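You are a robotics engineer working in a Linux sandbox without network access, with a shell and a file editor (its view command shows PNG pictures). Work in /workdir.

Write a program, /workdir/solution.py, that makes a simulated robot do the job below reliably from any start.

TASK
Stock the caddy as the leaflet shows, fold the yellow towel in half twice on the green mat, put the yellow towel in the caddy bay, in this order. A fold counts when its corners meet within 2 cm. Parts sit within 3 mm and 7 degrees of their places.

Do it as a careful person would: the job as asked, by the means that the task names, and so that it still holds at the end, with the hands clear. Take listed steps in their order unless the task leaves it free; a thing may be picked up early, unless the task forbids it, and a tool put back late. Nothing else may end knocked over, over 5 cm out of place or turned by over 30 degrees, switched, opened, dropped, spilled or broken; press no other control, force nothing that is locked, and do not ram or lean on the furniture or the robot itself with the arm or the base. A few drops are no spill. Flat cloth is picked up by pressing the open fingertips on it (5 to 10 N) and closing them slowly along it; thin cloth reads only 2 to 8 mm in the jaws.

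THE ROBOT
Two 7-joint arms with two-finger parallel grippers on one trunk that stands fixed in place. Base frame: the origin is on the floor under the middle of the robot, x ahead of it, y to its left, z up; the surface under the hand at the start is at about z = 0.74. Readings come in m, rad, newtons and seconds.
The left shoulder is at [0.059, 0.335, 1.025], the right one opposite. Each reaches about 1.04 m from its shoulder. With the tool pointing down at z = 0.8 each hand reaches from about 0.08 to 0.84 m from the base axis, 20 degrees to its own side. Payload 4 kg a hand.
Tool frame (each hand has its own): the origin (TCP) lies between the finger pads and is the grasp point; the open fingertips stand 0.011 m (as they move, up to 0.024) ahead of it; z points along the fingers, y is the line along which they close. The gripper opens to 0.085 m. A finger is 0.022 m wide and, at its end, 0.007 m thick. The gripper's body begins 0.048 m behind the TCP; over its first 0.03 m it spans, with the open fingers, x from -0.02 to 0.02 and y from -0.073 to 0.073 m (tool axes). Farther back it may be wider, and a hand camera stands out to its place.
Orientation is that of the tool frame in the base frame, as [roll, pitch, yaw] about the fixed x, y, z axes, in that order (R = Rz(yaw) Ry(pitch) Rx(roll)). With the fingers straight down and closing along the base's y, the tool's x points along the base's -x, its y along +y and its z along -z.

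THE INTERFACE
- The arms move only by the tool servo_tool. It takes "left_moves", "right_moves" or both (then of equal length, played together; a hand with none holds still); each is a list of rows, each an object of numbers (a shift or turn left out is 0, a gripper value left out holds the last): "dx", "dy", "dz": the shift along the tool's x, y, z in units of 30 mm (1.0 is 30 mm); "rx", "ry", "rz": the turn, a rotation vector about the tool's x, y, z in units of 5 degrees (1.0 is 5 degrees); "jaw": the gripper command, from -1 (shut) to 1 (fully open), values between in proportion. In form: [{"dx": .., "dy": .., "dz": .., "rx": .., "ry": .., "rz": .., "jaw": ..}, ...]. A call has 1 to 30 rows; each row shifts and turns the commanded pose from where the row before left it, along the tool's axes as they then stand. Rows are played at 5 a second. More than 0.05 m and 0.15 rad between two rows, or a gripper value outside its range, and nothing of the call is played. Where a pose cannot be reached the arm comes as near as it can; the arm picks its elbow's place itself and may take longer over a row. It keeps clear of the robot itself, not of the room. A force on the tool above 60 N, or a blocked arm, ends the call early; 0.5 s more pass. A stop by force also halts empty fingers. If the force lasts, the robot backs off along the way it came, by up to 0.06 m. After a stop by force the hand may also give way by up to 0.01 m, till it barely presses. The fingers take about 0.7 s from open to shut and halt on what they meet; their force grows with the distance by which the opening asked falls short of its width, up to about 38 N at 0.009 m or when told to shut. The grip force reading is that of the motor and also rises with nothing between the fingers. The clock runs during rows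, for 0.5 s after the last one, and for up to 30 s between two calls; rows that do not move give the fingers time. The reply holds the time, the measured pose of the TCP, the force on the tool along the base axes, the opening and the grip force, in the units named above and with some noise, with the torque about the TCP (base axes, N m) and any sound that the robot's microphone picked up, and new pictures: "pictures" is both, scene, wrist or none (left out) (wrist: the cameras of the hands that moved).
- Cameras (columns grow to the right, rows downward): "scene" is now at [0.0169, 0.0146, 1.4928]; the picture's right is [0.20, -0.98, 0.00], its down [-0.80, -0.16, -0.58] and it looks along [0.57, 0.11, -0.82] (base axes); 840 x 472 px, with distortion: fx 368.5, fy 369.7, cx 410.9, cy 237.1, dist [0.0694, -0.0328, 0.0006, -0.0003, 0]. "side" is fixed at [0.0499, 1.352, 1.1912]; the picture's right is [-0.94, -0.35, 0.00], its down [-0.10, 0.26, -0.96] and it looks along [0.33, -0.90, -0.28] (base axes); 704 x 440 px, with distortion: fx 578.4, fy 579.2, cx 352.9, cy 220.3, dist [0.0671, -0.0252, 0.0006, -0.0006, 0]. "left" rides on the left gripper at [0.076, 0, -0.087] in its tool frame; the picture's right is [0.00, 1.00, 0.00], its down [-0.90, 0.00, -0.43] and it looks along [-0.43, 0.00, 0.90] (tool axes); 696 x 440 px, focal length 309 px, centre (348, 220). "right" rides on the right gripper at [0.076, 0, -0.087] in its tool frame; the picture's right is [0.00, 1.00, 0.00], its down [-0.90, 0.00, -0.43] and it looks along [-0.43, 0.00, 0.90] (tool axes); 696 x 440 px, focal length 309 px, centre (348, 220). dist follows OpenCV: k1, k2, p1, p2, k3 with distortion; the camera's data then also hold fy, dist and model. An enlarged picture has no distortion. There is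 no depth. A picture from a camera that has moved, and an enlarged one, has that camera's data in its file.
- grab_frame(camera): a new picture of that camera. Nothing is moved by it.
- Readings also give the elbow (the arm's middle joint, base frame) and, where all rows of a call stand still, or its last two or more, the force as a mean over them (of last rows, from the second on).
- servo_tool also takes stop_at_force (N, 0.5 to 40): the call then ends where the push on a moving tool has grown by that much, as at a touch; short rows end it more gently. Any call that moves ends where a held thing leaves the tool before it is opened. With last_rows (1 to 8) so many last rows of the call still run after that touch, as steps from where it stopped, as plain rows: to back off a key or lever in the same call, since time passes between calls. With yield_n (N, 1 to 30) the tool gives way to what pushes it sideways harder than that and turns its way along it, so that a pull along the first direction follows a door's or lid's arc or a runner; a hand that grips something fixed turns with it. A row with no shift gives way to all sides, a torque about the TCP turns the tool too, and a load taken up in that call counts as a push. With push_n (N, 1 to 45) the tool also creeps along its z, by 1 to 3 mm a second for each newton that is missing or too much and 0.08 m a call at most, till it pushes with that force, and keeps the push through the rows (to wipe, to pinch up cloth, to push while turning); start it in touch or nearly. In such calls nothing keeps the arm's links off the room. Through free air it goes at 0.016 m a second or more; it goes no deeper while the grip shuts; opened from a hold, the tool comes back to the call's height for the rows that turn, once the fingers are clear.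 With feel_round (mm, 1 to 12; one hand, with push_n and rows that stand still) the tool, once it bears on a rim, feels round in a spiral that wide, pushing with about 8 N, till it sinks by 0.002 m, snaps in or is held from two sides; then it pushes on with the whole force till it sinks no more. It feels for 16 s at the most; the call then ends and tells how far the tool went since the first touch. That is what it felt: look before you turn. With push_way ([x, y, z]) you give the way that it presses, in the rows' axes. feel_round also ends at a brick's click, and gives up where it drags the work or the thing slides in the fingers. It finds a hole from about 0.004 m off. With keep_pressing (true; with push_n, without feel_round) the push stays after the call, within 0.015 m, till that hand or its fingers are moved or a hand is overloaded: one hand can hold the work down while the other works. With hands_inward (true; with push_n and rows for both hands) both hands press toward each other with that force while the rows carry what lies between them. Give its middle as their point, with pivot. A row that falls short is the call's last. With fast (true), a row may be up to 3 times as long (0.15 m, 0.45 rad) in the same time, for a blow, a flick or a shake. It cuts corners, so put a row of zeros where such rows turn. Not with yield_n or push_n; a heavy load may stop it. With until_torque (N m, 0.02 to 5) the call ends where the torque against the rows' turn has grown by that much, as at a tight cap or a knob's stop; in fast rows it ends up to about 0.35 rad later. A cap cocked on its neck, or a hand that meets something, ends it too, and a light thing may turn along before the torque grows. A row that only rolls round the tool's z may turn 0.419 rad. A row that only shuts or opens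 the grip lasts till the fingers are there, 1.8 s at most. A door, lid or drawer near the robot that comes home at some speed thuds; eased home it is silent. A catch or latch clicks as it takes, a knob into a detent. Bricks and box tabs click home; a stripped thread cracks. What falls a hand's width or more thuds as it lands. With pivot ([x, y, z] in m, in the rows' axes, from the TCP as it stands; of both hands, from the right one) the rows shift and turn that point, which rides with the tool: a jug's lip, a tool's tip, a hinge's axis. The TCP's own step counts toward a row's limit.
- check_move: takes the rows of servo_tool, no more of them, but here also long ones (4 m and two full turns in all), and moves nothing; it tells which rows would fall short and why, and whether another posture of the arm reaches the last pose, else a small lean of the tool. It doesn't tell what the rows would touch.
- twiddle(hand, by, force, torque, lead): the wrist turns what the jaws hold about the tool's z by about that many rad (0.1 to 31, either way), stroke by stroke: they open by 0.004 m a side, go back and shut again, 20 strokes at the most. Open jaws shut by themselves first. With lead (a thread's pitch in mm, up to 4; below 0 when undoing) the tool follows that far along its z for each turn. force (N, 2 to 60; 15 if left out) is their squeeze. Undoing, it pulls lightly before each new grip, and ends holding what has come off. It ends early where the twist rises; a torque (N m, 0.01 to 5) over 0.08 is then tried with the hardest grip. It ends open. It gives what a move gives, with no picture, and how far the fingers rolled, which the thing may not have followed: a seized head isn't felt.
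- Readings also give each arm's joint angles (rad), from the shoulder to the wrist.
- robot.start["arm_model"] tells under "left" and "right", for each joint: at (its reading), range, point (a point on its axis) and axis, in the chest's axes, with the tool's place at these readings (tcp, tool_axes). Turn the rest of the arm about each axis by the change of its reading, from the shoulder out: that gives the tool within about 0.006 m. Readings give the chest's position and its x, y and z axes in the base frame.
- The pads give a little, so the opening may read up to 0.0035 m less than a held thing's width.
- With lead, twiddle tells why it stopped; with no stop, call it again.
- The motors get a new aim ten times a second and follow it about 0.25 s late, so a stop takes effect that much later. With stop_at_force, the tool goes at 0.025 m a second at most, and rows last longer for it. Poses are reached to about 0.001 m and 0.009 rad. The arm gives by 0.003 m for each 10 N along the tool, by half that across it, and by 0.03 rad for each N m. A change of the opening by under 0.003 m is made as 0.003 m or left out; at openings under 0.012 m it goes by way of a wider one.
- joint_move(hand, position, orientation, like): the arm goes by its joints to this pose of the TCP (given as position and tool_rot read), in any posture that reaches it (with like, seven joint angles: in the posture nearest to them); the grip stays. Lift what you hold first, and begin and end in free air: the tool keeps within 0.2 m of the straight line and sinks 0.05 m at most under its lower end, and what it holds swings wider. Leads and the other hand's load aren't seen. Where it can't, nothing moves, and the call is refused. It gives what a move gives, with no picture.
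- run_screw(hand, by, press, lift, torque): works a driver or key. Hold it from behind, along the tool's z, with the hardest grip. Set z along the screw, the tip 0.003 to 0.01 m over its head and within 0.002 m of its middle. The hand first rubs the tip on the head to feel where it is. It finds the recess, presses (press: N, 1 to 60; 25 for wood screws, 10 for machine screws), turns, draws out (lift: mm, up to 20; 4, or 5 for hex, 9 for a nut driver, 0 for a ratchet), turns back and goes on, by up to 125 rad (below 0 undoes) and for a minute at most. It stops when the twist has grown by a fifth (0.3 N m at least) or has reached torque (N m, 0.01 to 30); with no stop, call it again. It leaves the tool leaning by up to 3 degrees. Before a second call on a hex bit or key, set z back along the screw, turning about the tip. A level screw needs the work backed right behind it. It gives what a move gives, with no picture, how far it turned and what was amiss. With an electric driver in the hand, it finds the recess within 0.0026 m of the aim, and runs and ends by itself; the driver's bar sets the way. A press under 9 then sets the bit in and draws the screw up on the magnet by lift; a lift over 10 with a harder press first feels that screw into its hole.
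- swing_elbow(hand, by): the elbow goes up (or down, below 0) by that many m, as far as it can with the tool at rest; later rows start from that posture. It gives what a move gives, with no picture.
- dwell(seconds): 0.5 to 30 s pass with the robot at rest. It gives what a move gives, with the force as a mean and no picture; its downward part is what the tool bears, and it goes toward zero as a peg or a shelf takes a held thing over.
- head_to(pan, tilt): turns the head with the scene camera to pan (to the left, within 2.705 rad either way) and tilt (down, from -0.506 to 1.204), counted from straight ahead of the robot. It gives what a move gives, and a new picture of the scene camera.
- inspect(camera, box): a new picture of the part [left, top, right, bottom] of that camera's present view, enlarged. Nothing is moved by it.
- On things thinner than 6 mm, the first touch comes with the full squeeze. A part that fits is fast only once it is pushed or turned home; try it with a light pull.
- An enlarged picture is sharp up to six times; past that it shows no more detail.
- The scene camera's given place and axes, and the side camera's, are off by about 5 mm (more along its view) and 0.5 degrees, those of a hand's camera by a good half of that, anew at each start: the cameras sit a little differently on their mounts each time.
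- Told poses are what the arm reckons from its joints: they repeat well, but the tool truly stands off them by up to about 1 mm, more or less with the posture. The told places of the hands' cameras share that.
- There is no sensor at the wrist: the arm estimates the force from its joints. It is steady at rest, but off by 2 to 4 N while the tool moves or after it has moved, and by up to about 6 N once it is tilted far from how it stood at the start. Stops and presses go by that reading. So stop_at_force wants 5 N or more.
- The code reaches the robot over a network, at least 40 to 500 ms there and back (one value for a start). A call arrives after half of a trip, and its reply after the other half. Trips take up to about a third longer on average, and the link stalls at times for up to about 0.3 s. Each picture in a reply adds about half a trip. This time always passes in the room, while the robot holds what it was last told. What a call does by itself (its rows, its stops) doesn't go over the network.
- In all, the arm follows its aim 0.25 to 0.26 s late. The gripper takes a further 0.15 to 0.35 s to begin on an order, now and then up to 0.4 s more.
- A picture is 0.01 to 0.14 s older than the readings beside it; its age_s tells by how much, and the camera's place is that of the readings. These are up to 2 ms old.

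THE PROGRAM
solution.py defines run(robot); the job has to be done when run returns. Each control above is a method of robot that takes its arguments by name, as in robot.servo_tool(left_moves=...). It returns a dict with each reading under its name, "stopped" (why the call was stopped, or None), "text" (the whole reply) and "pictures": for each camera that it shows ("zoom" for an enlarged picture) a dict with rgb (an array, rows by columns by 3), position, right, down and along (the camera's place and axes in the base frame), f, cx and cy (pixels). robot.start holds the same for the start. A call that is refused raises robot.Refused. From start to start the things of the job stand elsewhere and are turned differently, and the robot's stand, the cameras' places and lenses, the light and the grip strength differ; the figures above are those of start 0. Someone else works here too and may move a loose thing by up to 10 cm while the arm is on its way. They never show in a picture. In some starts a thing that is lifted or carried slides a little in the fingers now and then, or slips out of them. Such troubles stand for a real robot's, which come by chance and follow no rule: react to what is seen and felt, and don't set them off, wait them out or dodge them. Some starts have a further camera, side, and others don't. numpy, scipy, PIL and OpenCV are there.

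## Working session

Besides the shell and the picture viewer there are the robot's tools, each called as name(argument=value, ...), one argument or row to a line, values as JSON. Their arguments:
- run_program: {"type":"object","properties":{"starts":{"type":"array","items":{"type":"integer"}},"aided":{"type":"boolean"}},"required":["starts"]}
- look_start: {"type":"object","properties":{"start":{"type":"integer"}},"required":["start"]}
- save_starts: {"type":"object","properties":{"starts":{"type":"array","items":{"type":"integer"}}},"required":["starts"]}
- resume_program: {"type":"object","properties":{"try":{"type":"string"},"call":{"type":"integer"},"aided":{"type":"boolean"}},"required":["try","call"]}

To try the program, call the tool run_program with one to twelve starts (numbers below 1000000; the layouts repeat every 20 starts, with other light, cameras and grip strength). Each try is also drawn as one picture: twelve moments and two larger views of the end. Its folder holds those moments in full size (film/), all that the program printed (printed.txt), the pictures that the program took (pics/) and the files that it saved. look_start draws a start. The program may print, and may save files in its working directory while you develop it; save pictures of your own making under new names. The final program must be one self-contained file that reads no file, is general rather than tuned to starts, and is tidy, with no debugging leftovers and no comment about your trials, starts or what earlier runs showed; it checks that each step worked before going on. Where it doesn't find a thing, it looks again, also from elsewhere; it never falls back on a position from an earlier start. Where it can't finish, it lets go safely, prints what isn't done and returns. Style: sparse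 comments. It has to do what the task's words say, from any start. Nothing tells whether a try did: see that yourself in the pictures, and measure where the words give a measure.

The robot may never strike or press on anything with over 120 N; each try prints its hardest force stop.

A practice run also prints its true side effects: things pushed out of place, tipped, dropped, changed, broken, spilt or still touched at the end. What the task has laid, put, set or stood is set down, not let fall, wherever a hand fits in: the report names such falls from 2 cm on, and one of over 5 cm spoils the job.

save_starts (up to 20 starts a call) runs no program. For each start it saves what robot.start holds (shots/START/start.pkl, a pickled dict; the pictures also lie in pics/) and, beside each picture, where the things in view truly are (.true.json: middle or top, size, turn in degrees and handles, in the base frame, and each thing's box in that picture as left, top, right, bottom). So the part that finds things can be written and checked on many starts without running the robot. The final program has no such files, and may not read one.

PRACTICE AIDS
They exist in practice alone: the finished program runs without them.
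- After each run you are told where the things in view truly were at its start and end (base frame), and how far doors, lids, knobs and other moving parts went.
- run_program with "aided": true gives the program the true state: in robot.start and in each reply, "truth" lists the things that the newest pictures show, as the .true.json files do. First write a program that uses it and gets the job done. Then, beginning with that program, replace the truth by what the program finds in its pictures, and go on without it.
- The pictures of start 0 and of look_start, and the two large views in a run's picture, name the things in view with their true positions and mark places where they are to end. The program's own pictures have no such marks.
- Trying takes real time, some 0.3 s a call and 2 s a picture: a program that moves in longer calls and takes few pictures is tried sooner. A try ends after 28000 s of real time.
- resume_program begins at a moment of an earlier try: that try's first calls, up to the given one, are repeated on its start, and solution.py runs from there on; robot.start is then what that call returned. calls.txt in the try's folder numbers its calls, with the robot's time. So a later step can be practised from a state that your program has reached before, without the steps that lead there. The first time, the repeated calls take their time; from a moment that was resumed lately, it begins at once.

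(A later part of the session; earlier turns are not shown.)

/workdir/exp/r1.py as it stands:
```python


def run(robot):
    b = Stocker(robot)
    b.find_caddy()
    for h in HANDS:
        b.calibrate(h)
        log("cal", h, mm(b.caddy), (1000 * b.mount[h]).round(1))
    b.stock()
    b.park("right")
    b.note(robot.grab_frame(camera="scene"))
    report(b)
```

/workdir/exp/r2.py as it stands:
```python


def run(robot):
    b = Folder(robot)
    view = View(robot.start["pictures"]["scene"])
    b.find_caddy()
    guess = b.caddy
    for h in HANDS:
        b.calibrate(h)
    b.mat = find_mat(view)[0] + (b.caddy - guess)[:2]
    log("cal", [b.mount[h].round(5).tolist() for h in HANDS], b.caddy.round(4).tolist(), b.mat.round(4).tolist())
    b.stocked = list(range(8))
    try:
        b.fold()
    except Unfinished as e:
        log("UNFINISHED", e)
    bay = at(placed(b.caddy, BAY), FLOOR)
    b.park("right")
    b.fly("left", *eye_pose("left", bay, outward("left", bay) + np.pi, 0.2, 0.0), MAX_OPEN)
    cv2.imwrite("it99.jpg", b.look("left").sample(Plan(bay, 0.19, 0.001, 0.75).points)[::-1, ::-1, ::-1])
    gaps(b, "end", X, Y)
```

View /workdir/tmp/m.png

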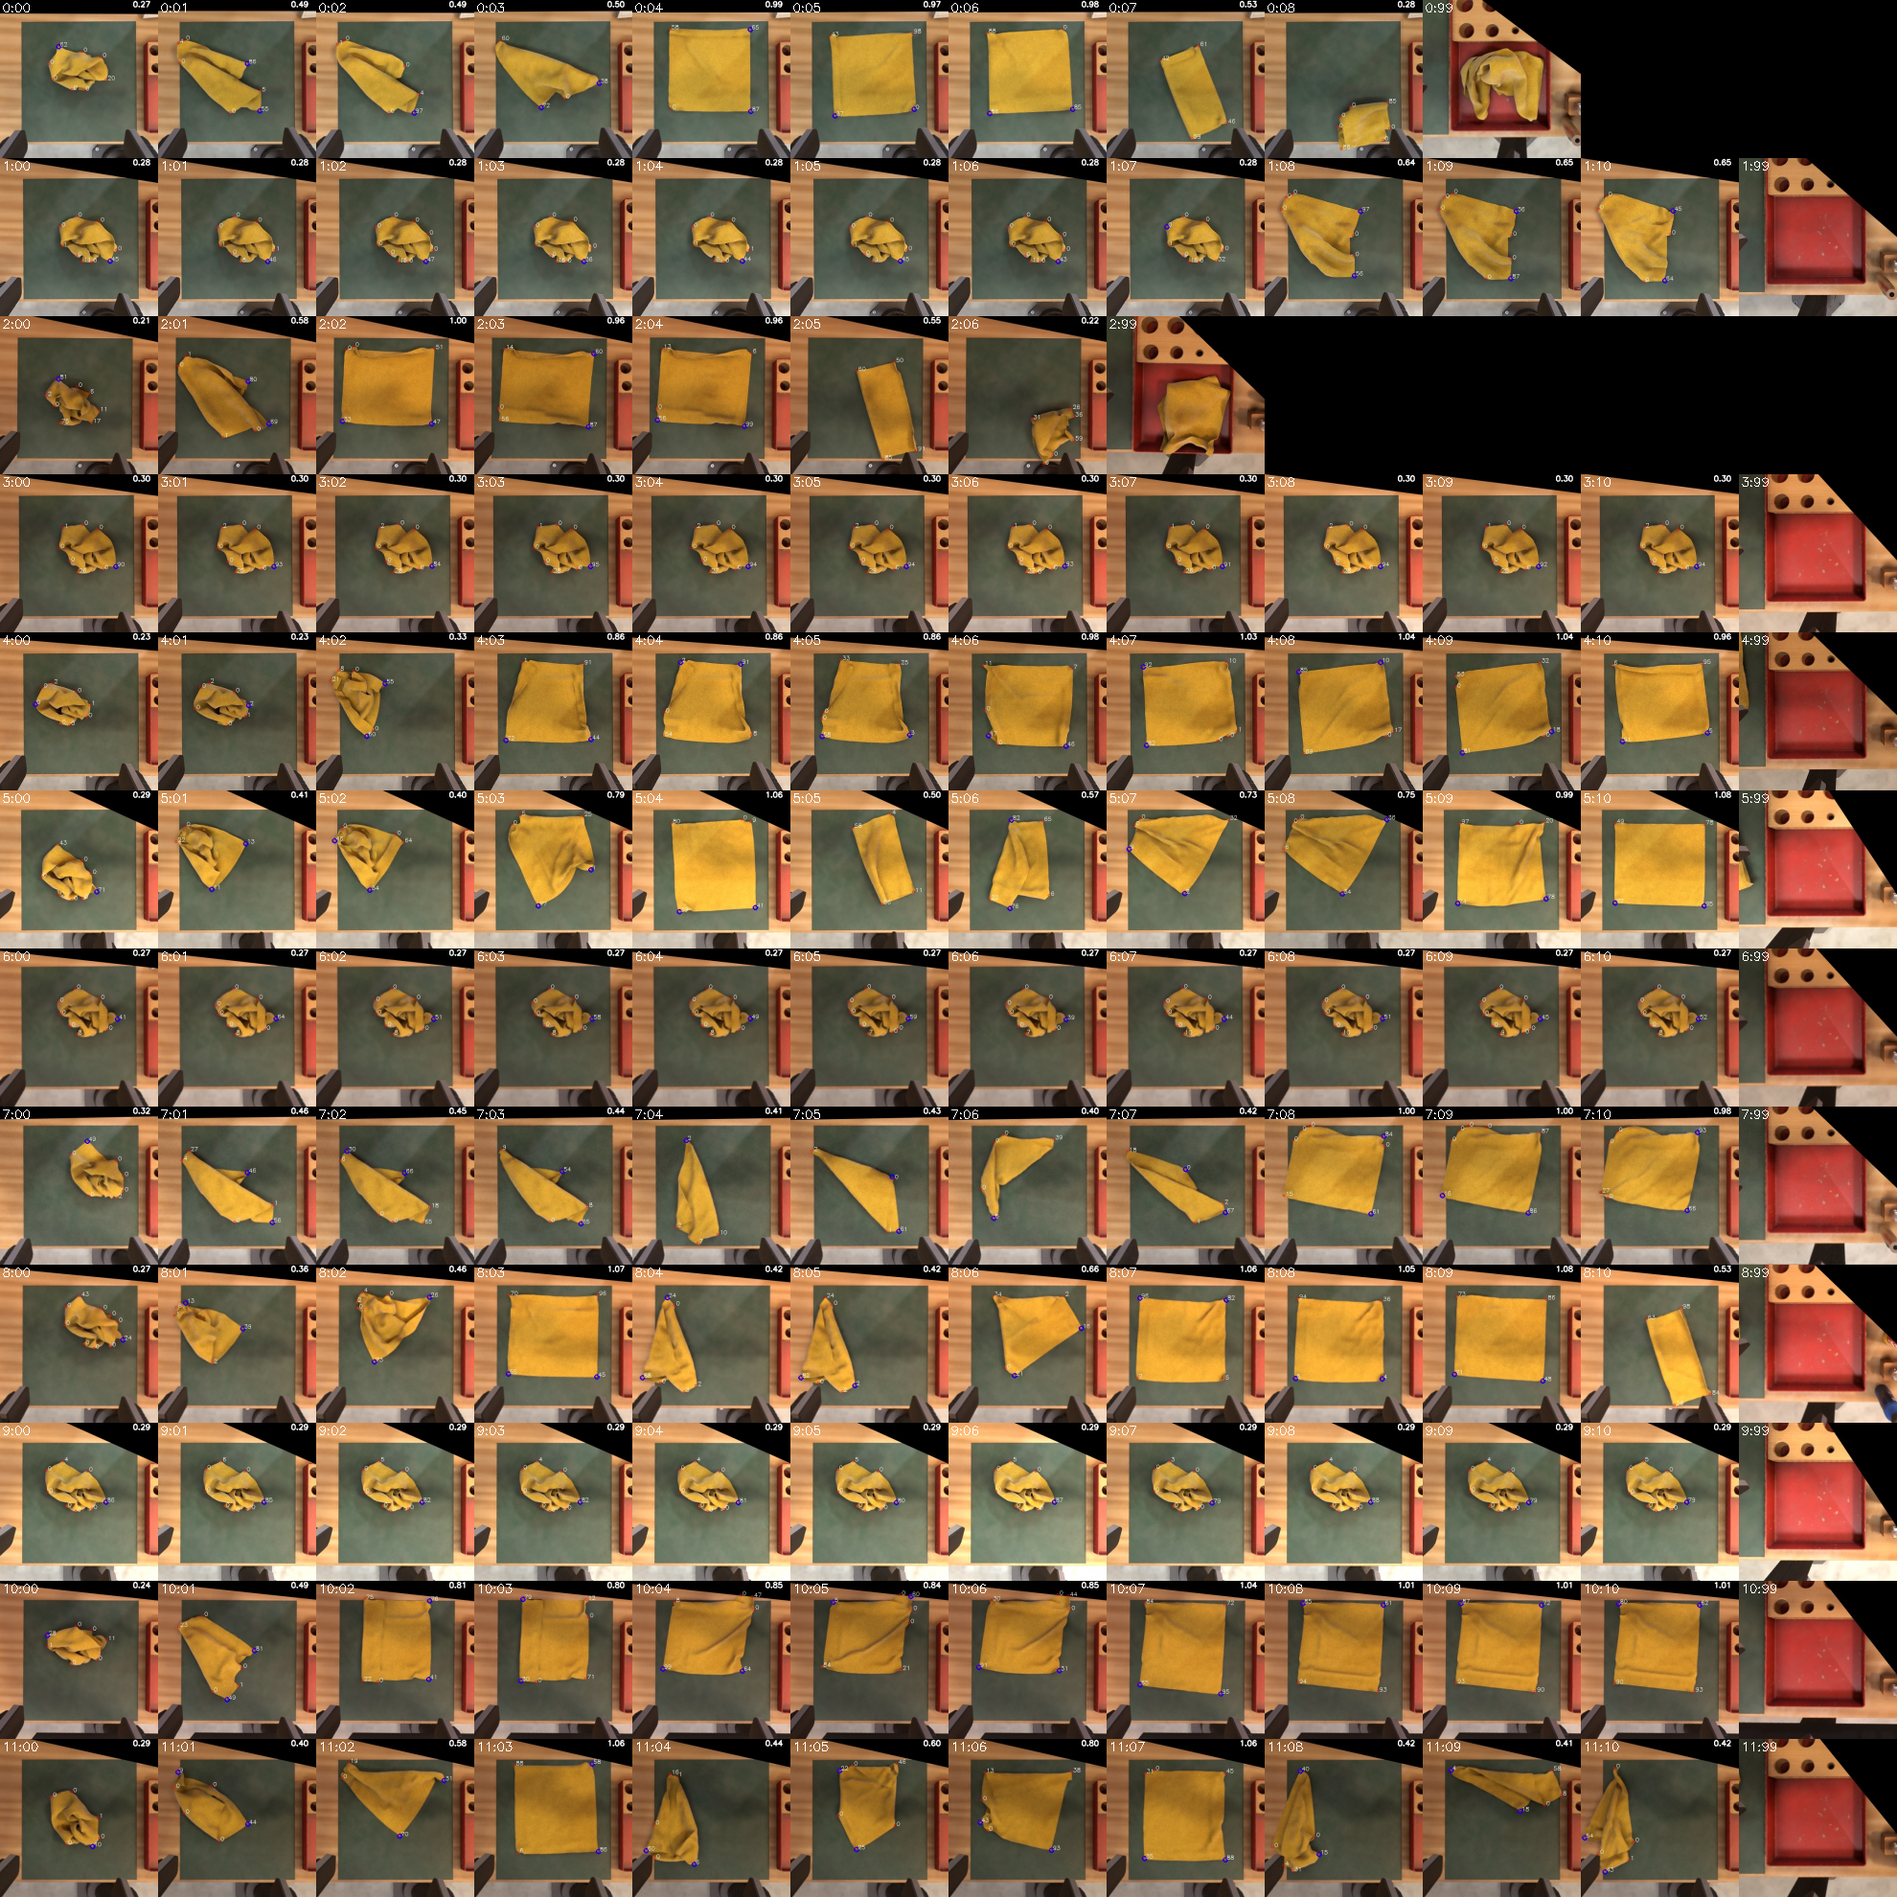

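```bash
cd /workdir && wc -l src/*.py exp/dbg.py exp/r1.py exp/r2.py && cat src/base.py
```

```text
  262 src/base.py
   98 src/caddy.py
  100 src/cloth.py
  123 src/parts.py
   54 src/see.py
  222 src/shop.py
  374 src/towel.py
  109 exp/dbg.py
   12 exp/r1.py
   21 exp/r2.py
 1375 total
import copy
import functools

import cv2
import numpy as np
from scipy import ndimage
from scipy.optimize import least_squares
from scipy.spatial.transform import Rotation as Rot

HANDS = ("left", "right")
DOWN = np.diag([-1.0, 1.0, -1.0])
MAX_OPEN = 0.085
UP = np.array([0.0, 0.0, 1.0])
SHOULDER = {"left": np.array([0.059, 0.335, 1.025]), "right": np.array([0.059, -0.335, 1.025])}
ROLL_SIGN = {"left": -1, "right": 1}
UPPER_ARM, FOREARM, WRIST_TO_TCP = 0.421, 0.314, 0.31


def unit(v):
    v = np.asarray(v, float)
    return v / (np.linalg.norm(v) + 1e-12)


def norm(v):
    return float(np.linalg.norm(v))


def wrap(a):
    return (a + np.pi) % (2 * np.pi) - np.pi


def heading(a):
    return np.array([np.cos(a), np.sin(a)])


def bearing(v):
    return float(np.arctan2(v[1], v[0]))


def at(xy, z):
    return np.array([xy[0], xy[1], z], float)


def turn(axis, angle):
    return Rot.from_rotvec(unit(axis) * angle).as_matrix()


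def down(yaw, lean=(0.0, 0.0)):
    """Fingers down, leaning toward the level vector lean by its length; at yaw 0 the camera is on the robot's side."""
    return Rot.from_rotvec([lean[1], -lean[0], 0.0]).as_matrix() @ turn(UP, yaw) @ DOWN


def yaw_lean(R):
    lean = unit(R[:2, 2]) * np.arccos(np.clip(-R[2, 2], -1, 1))
    upright = Rot.from_rotvec([lean[1], -lean[0], 0.0]).as_matrix().T @ R
    return float(np.arctan2(-upright[0, 1], upright[1, 1])), lean


def outward(hand, p):
    return bearing(np.asarray(p)[:2] - SHOULDER[hand][:2])


def elbow_and_wrist(hand, p, R):
    wrist = p - WRIST_TO_TCP * R[:, 2]
    v = wrist - SHOULDER[hand]
    d = norm(v)
    slope = np.arcsin(v[2] / d) + np.arccos(np.clip((d * d + UPPER_ARM ** 2 - FOREARM ** 2) / (2 * d * UPPER_ARM), -1, 1))
    return SHOULDER[hand] + UPPER_ARM * at(unit(v[:2]) * np.cos(slope), np.sin(slope)), wrist


def in_reach(hand, p, R, margin=0.03):
    elbow, wrist = elbow_and_wrist(hand, p, R)
    return 0.27 < norm(wrist - SHOULDER[hand]) < UPPER_ARM + FOREARM - margin and unit(wrist - elbow) @ R[:, 2] > np.cos(1.9)


def arm_balls(hand, p, R):
    elbow, wrist = elbow_and_wrist(hand, p, R)
    return np.c_[np.r_[np.linspace(SHOULDER[hand], elbow, 6), np.linspace(elbow, wrist, 5)], np.linspace(0.1, 0.06, 11)]


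def reaching(hand, p, yaw, lean=(0.0, 0.0)):
    """This orientation, leaning outward or inward by as much as it takes to reach p."""
    for extra in sorted(np.arange(-1.2, 1.2, 0.04), key=abs):
        R = down(yaw, np.asarray(lean) + extra * heading(outward(hand, p)))
        if in_reach(hand, np.asarray(p, float), R):
            return R
    return down(yaw, lean)


def tip(w):
    """How far the fingertips stand ahead of the TCP at this opening."""
    return 0.011 + 0.055 * (np.sqrt(1 - ((w / 2 - 0.005) / 0.057) ** 2) - 0.753)


def hand_balls(p, R, w):
    """Fingers, gripper, cameras and wrist as rows of centre and radius; the fingers come first."""
    balls = [(0, s * (w / 2 + 0.004), z, 0.012) for z in (0.005, -0.012) for s in (-1, 1)]
    for s in (-1, 1):
        balls += [(0, s * (w / 2 + 0.008), -0.03, 0.017), (0, s * (w / 4 + 0.034), -0.06, 0.02), (0.055, s * 0.028, -0.152, 0.025)]
    balls += [(0, 0, -0.09, 0.04), (0, 0, -0.13, 0.042), (0, 0, -0.18, 0.042), (0, 0, -0.24, 0.055), (0, 0, -0.31, 0.07)]
    balls = np.array(balls + [(0.076, 0, -0.1, 0.02)])
    return np.c_[p + balls[:, :3] @ R.T, balls[:, 3]]


def gap_to_posts(balls, posts):
    """The least distance to upright cylinders given as rows of x, y, radius, top."""
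    if not len(posts):
        return 1.0
    posts = np.asarray(posts, float)
    aside = np.linalg.norm(balls[:, None, :2] - posts[:, :2], axis=-1) - posts[:, 2]
    above = balls[:, None, 2] - posts[:, 3]
    return float((np.hypot(np.maximum(aside, 0), np.maximum(above, 0)) - balls[:, None, 3]).min())


def gap_between(a, b):
    return float((np.linalg.norm(a[:, None, :3] - b[:, :3], axis=-1) - a[:, None, 3] - b[:, 3]).min())


def roll(hand, p, yaw):
    """The last joint's turn from its natural place; its stops lie near half a turn either way."""
    return wrap(yaw - outward(hand, p) - np.pi)


def unwound(hand, p, R):
    """A pose as position, yaw and lean, with the yaw counted so that the last joint never has to pass its stop."""
    yaw, lean = yaw_lean(R)
    return np.r_[p, outward(hand, p) + (yaw - outward(hand, p)) % (2 * np.pi), lean]


def eye_pose(hand, target, yaw, distance, ahead=0.03):
    """A pose within reach from which the hand's camera has the target in view."""
    for lean in sorted(np.arange(-0.8, 1.2, 0.04), key=abs):
        R = down(yaw, lean * heading(outward(hand, target)))
        p = target - R @ [ahead, 0, distance]
        if in_reach(hand, p, R):
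            break
    return p, R


class View:
    """A picture with its camera."""

    def __init__(self, pic):
        self.rgb = np.ascontiguousarray(pic["rgb"])
        self.pos = np.array(pic["position"], float)
        u, _, vt = np.linalg.svd(np.array([pic["right"], pic["down"], pic["along"]], float).T)
        self.R = u @ vt
        self.K = np.array([[pic["f"], 0, pic["cx"]], [0, pic.get("fy", pic["f"]), pic["cy"]], [0, 0, 1]], float)
        self.dist = np.array(pic.get("dist", np.zeros(5)), float)

    def corrected(self, error):
        view = copy.copy(self)
        view.pos, view.R = self.pos + self.R @ error[:3], self.R @ Rot.from_rotvec(error[3:]).as_matrix()
        return view

    def project(self, points):
        c = (np.asarray(points, float) - self.pos) @ self.R
        z = np.maximum(c[..., 2], 1e-3)
        x, y = c[..., 0] / z, c[..., 1] / z
        if self.dist.any():
            k1, k2, p1, p2, k3 = self.dist
            r2 = x * x + y * y
            q = np.minimum(r2, 2.5)
            s = 1 + q * (k1 + q * (k2 + q * k3))
            x, y = x * s + 2 * p1 * x * y + p2 * (r2 + 2 * x * x), y * s + p1 * (r2 + 2 * y * y) + 2 * p2 * x * y
        return np.stack([self.K[0, 0] * x + self.K[0, 2], self.K[1, 1] * y + self.K[1, 2]], -1)

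    def rays(self, pixels):
        px = np.asarray(pixels, float)
        n = cv2.undistortPoints(px.reshape(-1, 1, 2), self.K, self.dist).reshape(-1, 2)
        d = np.c_[n, np.ones(len(n))] @ self.R.T
        return (d / np.linalg.norm(d, axis=1, keepdims=True)).reshape(px.shape[:-1] + (3,))

    def on_level(self, pixels, z):
        d = self.rays(pixels)
        return self.pos + d * ((z - self.pos[2]) / d[..., 2:3])

    def sample(self, points, image=None):
        px = self.project(points).astype(np.float32)
        return cv2.remap(self.rgb if image is None else image, px[..., 0], px[..., 1], cv2.INTER_LINEAR)


class Body:
    """The robot with its last readings."""

    def __init__(self, robot):
        self.robot = robot
        self.state = {}
        self.note(robot.start)
        self.jaw = {h: 2 * min(self.width(h), MAX_OPEN) / MAX_OPEN - 1 for h in HANDS}

    def note(self, reply):
        self.state.update(reply)
        return reply

    def pos(self, hand):
        return np.array(self.state[hand + "_position"], float)

    def rot(self, hand):
        return Rot.from_euler("xyz", self.state[hand + "_tool_rot"]).as_matrix()

    def width(self, hand):
        return self.state[hand + "_gripper_width"]

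    def force(self, hand):
        return np.array(self.state[hand + "_force"], float)

    def joints(self, hand):
        return np.array(self.state[hand + "_joint angles"], float)

    def leaning(self, hand, p):
        """The pose at p with the hand turned as it is, as far as that is in reach."""
        return p, reaching(hand, p, *yaw_lean(self.rot(hand)))

    def rows(self, paths, speed=0.2, spin=0.7):
        """Rows through each hand's waypoints (position, orientation, opening); None keeps a value."""
        now = {}
        for h in paths:
            yaw, lean = yaw_lean(self.rot(h))
            by_joint = np.pi + ROLL_SIGN[h] * self.joints(h)[6] + outward(h, self.pos(h))
            now[h] = np.r_[self.pos(h), by_joint + wrap(yaw - by_joint), lean, self.jaw[h]]
        out = {h: [] for h in paths}
        for points in zip(*paths.values()):
            goal, n = {}, 1.0
            for h, point in zip(paths, points):
                p, R, w = (tuple(point) + (None, None))[:3]
                g = goal[h] = now[h].copy()
                if p is not None:
                    g[:3] = p
                if R is not None:
                    g[:6] = unwound(h, g[:3], R)
                if w is not None:
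                    g[6] = np.clip(2 * w / MAX_OPEN - 1, -1, 1)
                d = g - now[h]
                n = max(n, 5 * norm(d[:3]) / speed, 5 * (abs(d[3]) + norm(d[4:6])) / spin)
            for h in paths:
                line = np.linspace(now[h], goal[h], int(np.ceil(n - 1e-6)) + 1)
                for a, b in zip(line, line[1:]):
                    Ra, Rb = down(a[3], a[4:6]), down(b[3], b[4:6])
                    step = np.r_[Ra.T @ (b - a)[:3] / 0.03, Rot.from_matrix(Ra.T @ Rb).as_rotvec(degrees=True) / 5, b[6]]
                    out[h].append(dict(zip(("dx", "dy", "dz", "rx", "ry", "rz", "jaw"), map(float, step))))
            now = goal
        return out

    def play(self, rows, pictures=None, **options):
        n = len(next(iter(rows.values())))
        for i in range(0, n, 30):
            call = {h + "_moves": r[i:i + 30] for h, r in rows.items()}
            if pictures and i + 30 >= n:
                call["pictures"] = pictures
            reply = self.note(self.robot.servo_tool(**call, **options))
            for h, r in rows.items():
                self.jaw[h] = r[i:i + 30][-1]["jaw"]
            if reply["stopped"]:
                break
        return reply

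    def go(self, paths, speed=0.2, spin=0.7, **options):
        return self.play(self.rows(paths, speed, spin), **options)

    def move(self, hand, p=None, R=None, w=None, **options):
        return self.go({hand: [(p, R, w)]}, **options)
```

```bash
cd /workdir && cat src/towel.py
```

```text
X, Y = np.eye(2)
SHUT_TIP = 0.024
SKEW = 0.3
LEANS = sorted((l for l in np.mgrid[-1.12:1.13:0.07, -1.12:1.13:0.07].reshape(2, -1).T if norm(l) < 1.13), key=norm)


class Lost(Exception):
    """The towel left a hand, or the hands could not follow."""


class Spot:
    """A place to pinch: a tip of the outline and the way from it into the cloth.

    One fingertip is set down outside the edge and ploughs the cloth against the other, which takes every layer at its very end.
    With on_top both are set down on the cloth, which takes the top layer alone.
    """

    def __init__(self, tip, inward, closing, w, on_top=False, slack=0.0):
        self.tip, self.inward, self.closing, self.w, self.on_top, self.slack = tip, inward, closing, w, on_top, slack

    def pose(self, cloth, tip_xy, closing, yaw, side):
        if self.on_top:
            outer, tilt = cloth.foothold(tip_xy, closing, self.w) - self.w / 2 * closing, 0.0
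        else:
            outer, tilt = cloth.edge_before(tip_xy + 0.012 * self.inward, closing) - 0.0045 * closing, 0.07
        R = down(yaw, tilt * closing + side * heading(yaw))
        across = R[:, 1] * np.sign(R[:2, 1] @ closing)
        return at(outer, MAT + 0.0065 * tilt + 0.011 * abs(np.sin(side))) + self.w / 2 * across - tip(self.w) * R[:, 2], R

    def ways(self, cloth, hand, posts, swing=0.0):
        """The hand's ways to pinch here and then to turn by swing, best first, as cost, closing direction, yaw, side lean and the arm's balls."""
        found = []
        for off in np.radians(np.arange(-90, 91, 15)):
            closing = heading(bearing(self.closing) + off)
            if abs(off) > self.slack + 0.01 or self.slack and closing @ self.inward < 0.3:
                continue
            for yaw in bearing(closing) + np.array([1, -1]) * np.pi / 2:
                r = roll(hand, self.tip, yaw)
                if abs(r) > (2.5 if self.slack else 2.75) or abs(r + swing) > 2.75 - 0.3 * min(abs(swing), 1):
                    continue
                upright = self.pose(cloth, self.tip, closing, yaw, 0.0)
                for side in (0, 0.05, -0.05, 0.1, -0.1, 0.2, -0.2, 0.3, -0.3, 0.45, -0.45, 0.6, -0.6, 0.8, -0.8):
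                    R = down(yaw, yaw_lean(upright[1])[1] + side * heading(yaw))
                    p = upright[0] + 0.02 * (upright[1] - R)[:, 2]
                    if in_reach(hand, p, R, 0.02) and in_reach(hand, p + 0.06 * UP, R, 0.02):
                        balls = hand_balls(p, R, self.w)
                        if gap_to_posts(balls, posts) > 0.005:
                            cost = 0.5 * abs(off) + (0.4 if self.on_top else 1.0) * abs(side) + 0.02 * abs(r) + 0.5 * max(0, abs(r) - 2.5)
                            found.append((cost, closing, yaw, side, np.r_[balls, arm_balls(hand, p, R)]))
        return sorted(found, key=lambda f: f[0])


def pair_ways(cloth, spots, posts, swing):
    """The best ways for both hands together, and their cost."""
    lefts, rights = (spots[h].ways(cloth, h, posts, swing) for h in HANDS)
    for f, g in sorted(((f, g) for f in lefts for g in rights), key=lambda t: t[0][0] + t[1][0])[:2000]:
        if gap_between(f[4], g[4]) > 0.02:
            return {"left": f, "right": g}, f[0] + g[0]
    return None, np.inf


def posture(hand, xy, height, yaw, posts, lean=(0.0, 0.0)):
    """The pose with the shut fingertips here, leaning by as little as reach and the things on the table ask."""
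    for extra in LEANS + LEANS[:1]:
        R = down(yaw, extra + lean)
        p = at(xy, MAT + height + 0.011 * np.sin(norm(extra))) - SHUT_TIP * R[:, 2]
        if in_reach(hand, p, R) and gap_to_posts(hand_balls(p, R, 0.02)[4:], posts) > 0.012:
            break
    return p, R


class Bar:
    """Both hands with the towel between them, as the ends of a level bar that points from the right hand to the left."""

    def __init__(self, job):
        self.job, self.posts = job, job.posts()
        self.measure()
        self.yaws = {h: yaw_lean(job.rot(h))[0] - self.angle for h in HANDS}

    def measure(self):
        left, right = (self.job.fingertips(h)[:2] for h in HANDS)
        self.middle, self.length, self.angle = (left + right) / 2, norm(left - right), bearing(left - right)

    def poses(self, xy, height, angle, length):
        for apart in np.arange(0, 0.6, 0.05):
            poses = {h: posture(h, xy + s * length / 2 * heading(angle), height, self.yaws[h] + angle, self.posts, -s * apart * heading(angle))
                     for h, s in zip(HANDS, (1, -1))}
            if gap_between(*(hand_balls(*poses[h], 0.02) for h in HANDS)) > 0.02:
                break
        return poses

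    def go(self, *stops, angle=None, length=None, speed=0.12, strict=True, **options):
        """Through these stops, each a middle and a height over the mat; the angle and the length change on the way to the first."""
        self.measure()
        angle, length = self.angle + (0 if angle is None else wrap(angle - self.angle)), length or self.length
        now = np.r_[self.middle, self.job.fingertips("left")[2] - MAT, self.angle, self.length]
        steps = []
        for xy, height in stops:
            goal = np.r_[xy, height, angle, length]
            n = int(max(norm((goal - now)[:3]) / 0.1, abs((goal - now)[3]) / 0.3)) + 1
            steps += [self.poses(q[:2], *q[2:]) for q in np.linspace(now, goal, n + 1)[1:]]
            now = goal
        self.job.go({h: [s[h] for s in steps] for h in HANDS}, speed, **options)
        self.measure()
        short = not options and max(norm(self.job.pos(h) - steps[-1][h][0]) for h in HANDS) > 0.01
        if strict and (short or not all(map(self.job.holds_cloth, HANDS))):
            log("LOST", short, [self.job.width(h) for h in HANDS])
            raise Lost


class Folder(Bench):
    """Spreads the towel, folds it twice and lays it in the caddy."""

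    def fingertips(self, hand):
        return self.pos(hand) + SHUT_TIP * self.rot(hand)[:, 2]

    def holds_cloth(self, hand):
        return self.jaw[hand] < -0.99 and self.width(hand) > 0.001

    def survey_towel(self):
        way = heading(outward("left", self.mat))
        aside = np.array([min(self.mat[0], 0.45), self.mat[1] - 0.45, 1.05])
        self.go({"left": [(at(self.mat - 0.12 * way, 1.12), down(bearing(-way), 0.42 * way), MAX_OPEN)],
                 "right": [(aside, down(outward("right", aside) + np.pi), 0.04)]}, speed=0.24)
        self.view = self.look("left")
        return Cloth(self.view, self.mat, Plan(self.mat, 0.36, 0.0015, MAT + 0.003))

    def pinch(self, cloth, spots, ways):
        """Pinches at these spots after a closer look at each; False, with nothing held, if that fails."""
        poses = {h: spots[h].pose(cloth, spots[h].tip, *ways[h][1:4]) for h in spots}
        high = {h: at(p[:2] + 0.03 * (len(spots) - 1) * np.sign(SHOULDER[h][1]) * Y, 0.95) for h, (p, R) in poses.items()}
        self.go({h: [(high[h], reaching(h, high[h], *yaw_lean(R)), spots[h].w), (p + 0.06 * UP, R)] for h, (p, R) in poses.items()}, speed=0.22)
        for h, spot in spots.items():
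            close = Cloth(self.look(h), self.mat, Plan(spot.tip, 0.1, 0.001, MAT + 0.002))
            tip_xy = close.farthest(-spot.inward, spot.tip, 0.018)
            if tip_xy is None or norm(self.pos(h) - poses[h][0] - 0.06 * UP) > 0.006:
                log("NOT THERE", h, tip_xy)
                self.rise(spots)
                return False
            poses[h] = spot.pose(close, tip_xy, *ways[h][1:4])
            log("   tip", h, mm(tip_xy), "moved", mm(tip_xy - spot.tip), "true", nearest_corner(self, tip_xy), "top" * int(spot.on_top), "side %.2f" % ways[h][3])
        self.go({h: [(p + 0.025 * UP, R), (p + 0.005 * UP,)] for h, (p, R) in poses.items()}, speed=0.1)
        rows = {}
        for h, spot in spots.items():
            widths = np.linspace(spot.w, 0.012 + 0.25 * max(spot.w - 0.033, 0), 6)
            slide = np.sign(poses[h][1][:2, 1] @ ways[h][1]) * (widths[0] - widths[1]) / 2 / 0.03
            rows[h] = [{"jaw": self.jaw[h]}] * 4 + [{"dy": slide, "jaw": 2 * w / MAX_OPEN - 1} for w in widths[1:]]
        self.play(rows, push_n=5)
        self.go({h: [(self.pos(h) + z / 1000 * UP, None, 0.0) for z in (1, 1.5, 2, 2.5, 3, 3.5, 4, 6, 12, 20, 28)] for h in spots})
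        log("   pinched", [self.width(h) for h in spots], [nearest_corner(self, self.fingertips(h)) for h in spots])
        if all(map(self.holds_cloth, spots)):
            return True
        self.go({h: [(self.pos(h) - 0.02 * UP,)] for h in spots}, speed=0.1)
        self.let_go({h: -ways[h][1] for h in spots}, 0.04)
        return False

    def rise(self, hands):
        self.go({h: [self.leaning(h, at(self.pos(h)[:2] + k * np.sign(SHOULDER[h][1]) * Y, max(self.pos(h)[2], z))) for k, z in ((0, 0.88), (0.03, 0.96))] for h in hands})

    def let_go(self, ways, w, sweep=0.015):
        """Opens toward each hand's way and strokes on along it, so that the pinched end lies down flat."""
        start = {h: self.pos(h) for h in ways}
        self.go({h: [(start[h] + at(way * w * k / 4, 0), None, w * k / 2) for k in (1, 2)] + [(None,)] * 2 for h, way in ways.items()})
        self.go({h: [self.leaning(h, start[h] + at(way * (w / 2 + k * sweep), z)) for k, z in ((1, 0.008), (1.3, 0.05))] for h, way in ways.items()}, speed=0.05)
        self.let_go_at = [p[:2] for p in start.values()]
        self.rise(ways)

    def shake_out(self, cloth):
        """Hangs the towel from one outlying point and draws it down across the mat, which leaves a corner at its tail."""
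        tips = sorted(cloth.tips(), key=lambda t: -0.05 * t[1] - norm(cloth.rim[t[0]] - cloth.centre) - self.dice.normal(0, 0.01))
        posts = self.posts()
        for i, _ in tips:
            spot = Spot(cloth.rim[i], cloth.inward(i), cloth.inward(i), 0.045, slack=1.2)
            ways = spot.ways(cloth, "left", posts)
            if ways:
                break
        else:
            raise Unfinished("the towel is out of reach")
        drawing("it%02d" % self.round, self.view, cloth, [spot.tip])
        if not self.pinch(cloth, {"left": spot}, {"left": ways[0]}):
            return
        way, start = unit((0.6, 0.8)), self.mat - 0.15
        stops = ((self.fingertips("left"), 0.15), (start, 0.46), (start, 0.42), (start + 0.36 * way, 0.07), (start + 0.42 * way, 0.015))
        yaws = (ways[0][2], *[bearing(way) + np.pi / 2] * 4)
        path = [posture("left", xy, height, yaw, posts) for (xy, height), yaw in zip(stops, yaws)]
        self.go({"left": [path[0], posture("left", stops[0][0], 0.36, yaws[0], posts), path[1]]})
        self.go({"left": path[2:]}, speed=0.12)
        self.let_go({"left": way}, 0.04)

    def choose_pair(self, cloth):
        """Two points that likely lie on one edge of the towel, with the ways to pinch them, and whether they are its corners."""
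        posts, like = self.posts(), dict(cloth.tips())
        pairs = [(i, j) for i in like for j in like if i != j]
        for i in [i for i in like if like[i] > 0.2]:
            after, before = cloth.legs(i)
            pairs += [(i, after), (before, i)]
        options = []
        for i, j in pairs:
            d, stray, q = norm(cloth.rim[i] - cloth.rim[j]), cloth.stray(i, j), [like.get(k, 0.0) for k in (i, j)]
            stale = sum(norm(cloth.rim[k] - xy) < 0.06 for k in (i, j) for xy in self.let_go_at)
            if d > 0.11 and (j - i) % len(cloth.rim) < len(cloth.rim) / 2:
                score = 0.12 * sum(np.sqrt(q)) + 0.5 * min(d, 0.62 - d) - (2 - 1.5 * np.sqrt(min(q))) * stray - 0.06 * stale
                clean = cloth.area > 0.7 * SIDE ** 2 and min(q) > 0.1 and 0.27 < d < 0.335 and stray < 0.015
                options.append((score + self.dice.normal(0, 0.002 * self.round), i, j, clean))
        best = (0.1, None)
        for score, i, j, clean in sorted(options)[::-1]:
            if score < best[0]:
                break
            n = left_of(unit(cloth.rim[j] - cloth.rim[i]))
            for ends in ((i, j), (j, i)):
                angle = bearing(cloth.rim[ends[0]] - cloth.rim[ends[1]])
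                for fold in {clean, False}:
                    swing = wrap((SKEW if fold else np.pi / 2) - angle)
                    if abs(swing) < 2.0:
                        layered = [cloth.area < 0.6 * SIDE ** 2 and like.get(k, 0) > 0.2 and min(norm(cloth.rim[e] - cloth.rim[k]) for e in cloth.legs(k)) > 0.12 for k in ends]
                        spots = {h: Spot(cloth.rim[k], cloth.inward(k), n, 0.04 if top or cloth.area < 0.6 * SIDE ** 2 else 0.033, top, 0.0 if fold else 1.6)
                                 for h, k, top in zip(HANDS, ends, layered)}
                        ways, cost = pair_ways(cloth, spots, posts, swing)
                        if score + 0.05 * fold - 0.04 * cost - 0.005 * abs(swing) > best[0]:
                            best = score + 0.05 * fold - 0.04 * cost - 0.005 * abs(swing), (spots, ways, fold)
        log("   best %.3f" % best[0], best[1] and best[1][2])
        return best[1]

    def hang(self, bar, xy, height, angle):
        bar.go((bar.middle, min(0.16, height)), (bar.middle, height), length=bar.length - 0.006, speed=0.15)
        bar.go((xy, height), angle=angle, speed=0.15)

    def stretch(self, bar, height):
        bar.go((bar.middle, height), length=0.44, stop_at_force=5)
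        log("   taut", mm(bar.length), [nearest_corner(self, self.fingertips(h)) for h in HANDS])
        return bar.length - 0.006

    def spread(self, bar, stretched=None):
        """Lays the hanging towel down away from the robot, so that its free edge ends up within easy reach."""
        start = np.array([max(self.mat[0] - 0.19, 0.3), self.mat[1]])
        try:
            if not stretched:
                self.hang(bar, start, 0.37, np.pi / 2)
                stretched = self.stretch(bar, 0.37)
        except Lost:
            pass
        if any(map(self.holds_cloth, HANDS)):
            length = min(stretched or bar.length, 0.4)
            bar.go((bar.middle, 0.37), length=length, strict=False)
            bar.go((start, 0.37), angle=np.pi / 2, strict=False)
            bar.go((start, 0.33), (start + 0.26 * X, 0.07), (start + 0.32 * X, 0.02), (start + 0.335 * X, 0.008), strict=False)
        self.let_go({h: X for h in HANDS}, 0.03)

    def tail_corners(self, bar, way, expected, reach):
        """The corners of the layer on the mat that the hands, going this way, are about to meet; each hand looks at its own."""
        corners = []
        for h, s, near in zip(HANDS, (1, -1), expected):
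            view, plan = self.look(h), Plan(near, reach + 0.04, 0.001, MAT + 0.002)
            hidden_to = view.on_level(view.project(self.fingertips(h)), MAT)[:2] @ way + 0.008
            cloth = Cloth(view, self.mat, plan, plan.points[..., :2] @ way > hidden_to)
            corner = cloth.farthest(way + s * heading(bar.angle), near, reach)
            log("   tail", h, corner is not None and (mm(corner), mm(corner - near), nearest_corner(self, corner)))
            if corner is None:
                raise Lost
            corners.append(corner)
        return np.array(corners)

    def fold_back(self, bar, tail, way, span, width, layers):
        """Lays the lower half of the hanging cloth from its tail on against way, and the held half back onto it."""
        half = span / 2
        bar.go((bar.middle, span + 0.005), (tail - (half + 0.035) * way, half - 0.025), (tail - half * way, half - 0.012), speed=0.1)
        side = heading(bar.angle) * width / 2
        corners = self.tail_corners(bar, way, (tail + side, tail - side), 0.07)
        log("   width", mm(norm(corners[0] - corners[1]) - width))
        if abs(norm(corners[0] - corners[1]) - width) > 0.025:
            raise Lost
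        for short, height in ((0.04, 0.03), (0.012, 0.005 + 0.003 * layers)):
            angle = bearing(corners[0] - corners[1])
            way = left_of(heading(angle)) * np.sign(left_of(heading(angle)) @ way)
            bar.go((corners.mean(0) - short * way, height), angle=angle, speed=0.08)
            if short > 0.02:
                corners = self.tail_corners(bar, way, corners, 0.02)
        gaps(self, "placed", way, heading(angle))
        self.let_go({h: way for h in HANDS}, 0.016 + 0.004 * layers)
        gaps(self, "let go", way, heading(angle))

    def first_fold(self, bar):
        tail = np.array([np.clip(0.52, self.mat[0] - 0.04, self.mat[0] + 0.04), self.mat[1] - 0.11])
        way, length = -left_of(heading(SKEW)), None
        try:
            self.hang(bar, tail + 0.02 * way, 0.35, SKEW)
            length = self.stretch(bar, 0.35)
            if not 0.25 < length < 0.32:
                raise Lost
            bar.go((bar.middle, 0.35), length=length)
            self.fold_back(bar, tail, way, 2 * SIDE - (length + 0.02), length + 0.02, 1)
            return True
        except Lost:
            self.spread(bar, length)
            return False

    def take_near_edge(self, cloth, angle, w):
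        """Pinches all layers of a folded towel at both ends of the edge that faces the robot."""
        left, right = (cloth.farthest(heading(angle + s * 2.36)) for s in (1, -1))
        e = unit(left - right)
        spots = {"left": Spot(left, unit(-left_of(e) - e), -left_of(e), w), "right": Spot(right, unit(-left_of(e) + e), -left_of(e), w)}
        ways, _ = pair_ways(cloth, spots, self.posts(), 0.0)
        log("   near edge", ways and [(np.degrees(f[2]).round(), f[3]) for f in ways.values()])
        return bool(ways) and self.pinch(cloth, spots, ways)

    def second_fold(self, cloth):
        width, span = cloth.box()
        if not self.take_near_edge(cloth, SKEW, 0.04):
            return False
        bar = Bar(self)
        tail = np.array([max(self.mat[0] - 0.18, 0.36), self.mat[1] - 0.09])
        try:
            bar.go((bar.middle + 0.08 * heading(SKEW), 0.15), (bar.middle + 0.2 * heading(SKEW), span + 0.02))
            bar.go((tail - 0.02 * X, span + 0.03), angle=np.pi / 2)
            self.fold_back(bar, tail, -X, span, width, 2)
            return True
        except Lost:
            self.spread(bar)
            return False

    def carry(self, cloth):
        span = (cloth.farthest(X) - cloth.farthest(-X))[0]
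        if not self.take_near_edge(cloth, 0.0, 0.045):
            return False
        bar = Bar(self)
        way, angle = -heading(self.caddy[2]), self.caddy[2] + np.pi / 2
        middle = placed(self.caddy, BAY) - 0.006 * way
        tail, edge = middle - span / 2 * way, middle + span / 2 * way
        high = span + 0.055
        try:
            bar.go((bar.middle + 0.03 * X, 0.08), (bar.middle + 0.1 * X, span + 0.01), (bar.middle + 0.1 * X, high), speed=0.1)
            bar.go((np.array([middle[0], bar.middle[1]]), high), (middle, high), (tail, high), angle=angle, speed=0.1)
            gaps(self, "hung", way, heading(angle))
            bar.go((tail, span + 0.005), (edge - 0.035 * way, 0.04), (edge - 0.012 * way, 0.017), speed=0.06)
        except Lost:
            self.spread(bar)
            return False
        gaps(self, "placed", way, heading(angle))
        self.let_go({h: way for h in HANDS}, 0.024, 0.003)
        gaps(self, "let go", way, heading(angle))
        return True

    def fold(self):
        self.dice, self.let_go_at = np.random.default_rng(0), []
        folds = 0
        for self.round in range(ROUNDS):
            cloth = self.survey_towel()
            if not cloth.found:
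                raise Unfinished("the towel was not found")
            log("===", self.round, self.state["clock"], "folds", folds, "area %.2f" % (cloth.area / SIDE ** 2), "box", mm(cloth.box()), towel(self)["lies_open"], mm(towel(self)["own_corners"]))
            if folds:
                drawing("it%02d" % self.round, self.view, cloth)
                gaps(self, "lying", X, Y)
            if folds == 2:
                if self.carry(cloth):
                    return
                folds = 0
            elif folds == 1:
                folds = 2 * self.second_fold(cloth)
            else:
                choice = self.choose_pair(cloth) if self.let_go_at else None
                if not choice:
                    self.shake_out(cloth)
                    continue
                spots, ways, fold = choice
                drawing("it%02d" % self.round, self.view, cloth, [s.tip for s in spots.values()])
                if self.pinch(cloth, spots, ways):
                    if fold:
                        folds = int(self.first_fold(Bar(self)))
                    else:
                        self.spread(Bar(self))
        raise Unfinished("the towel is not folded")
```

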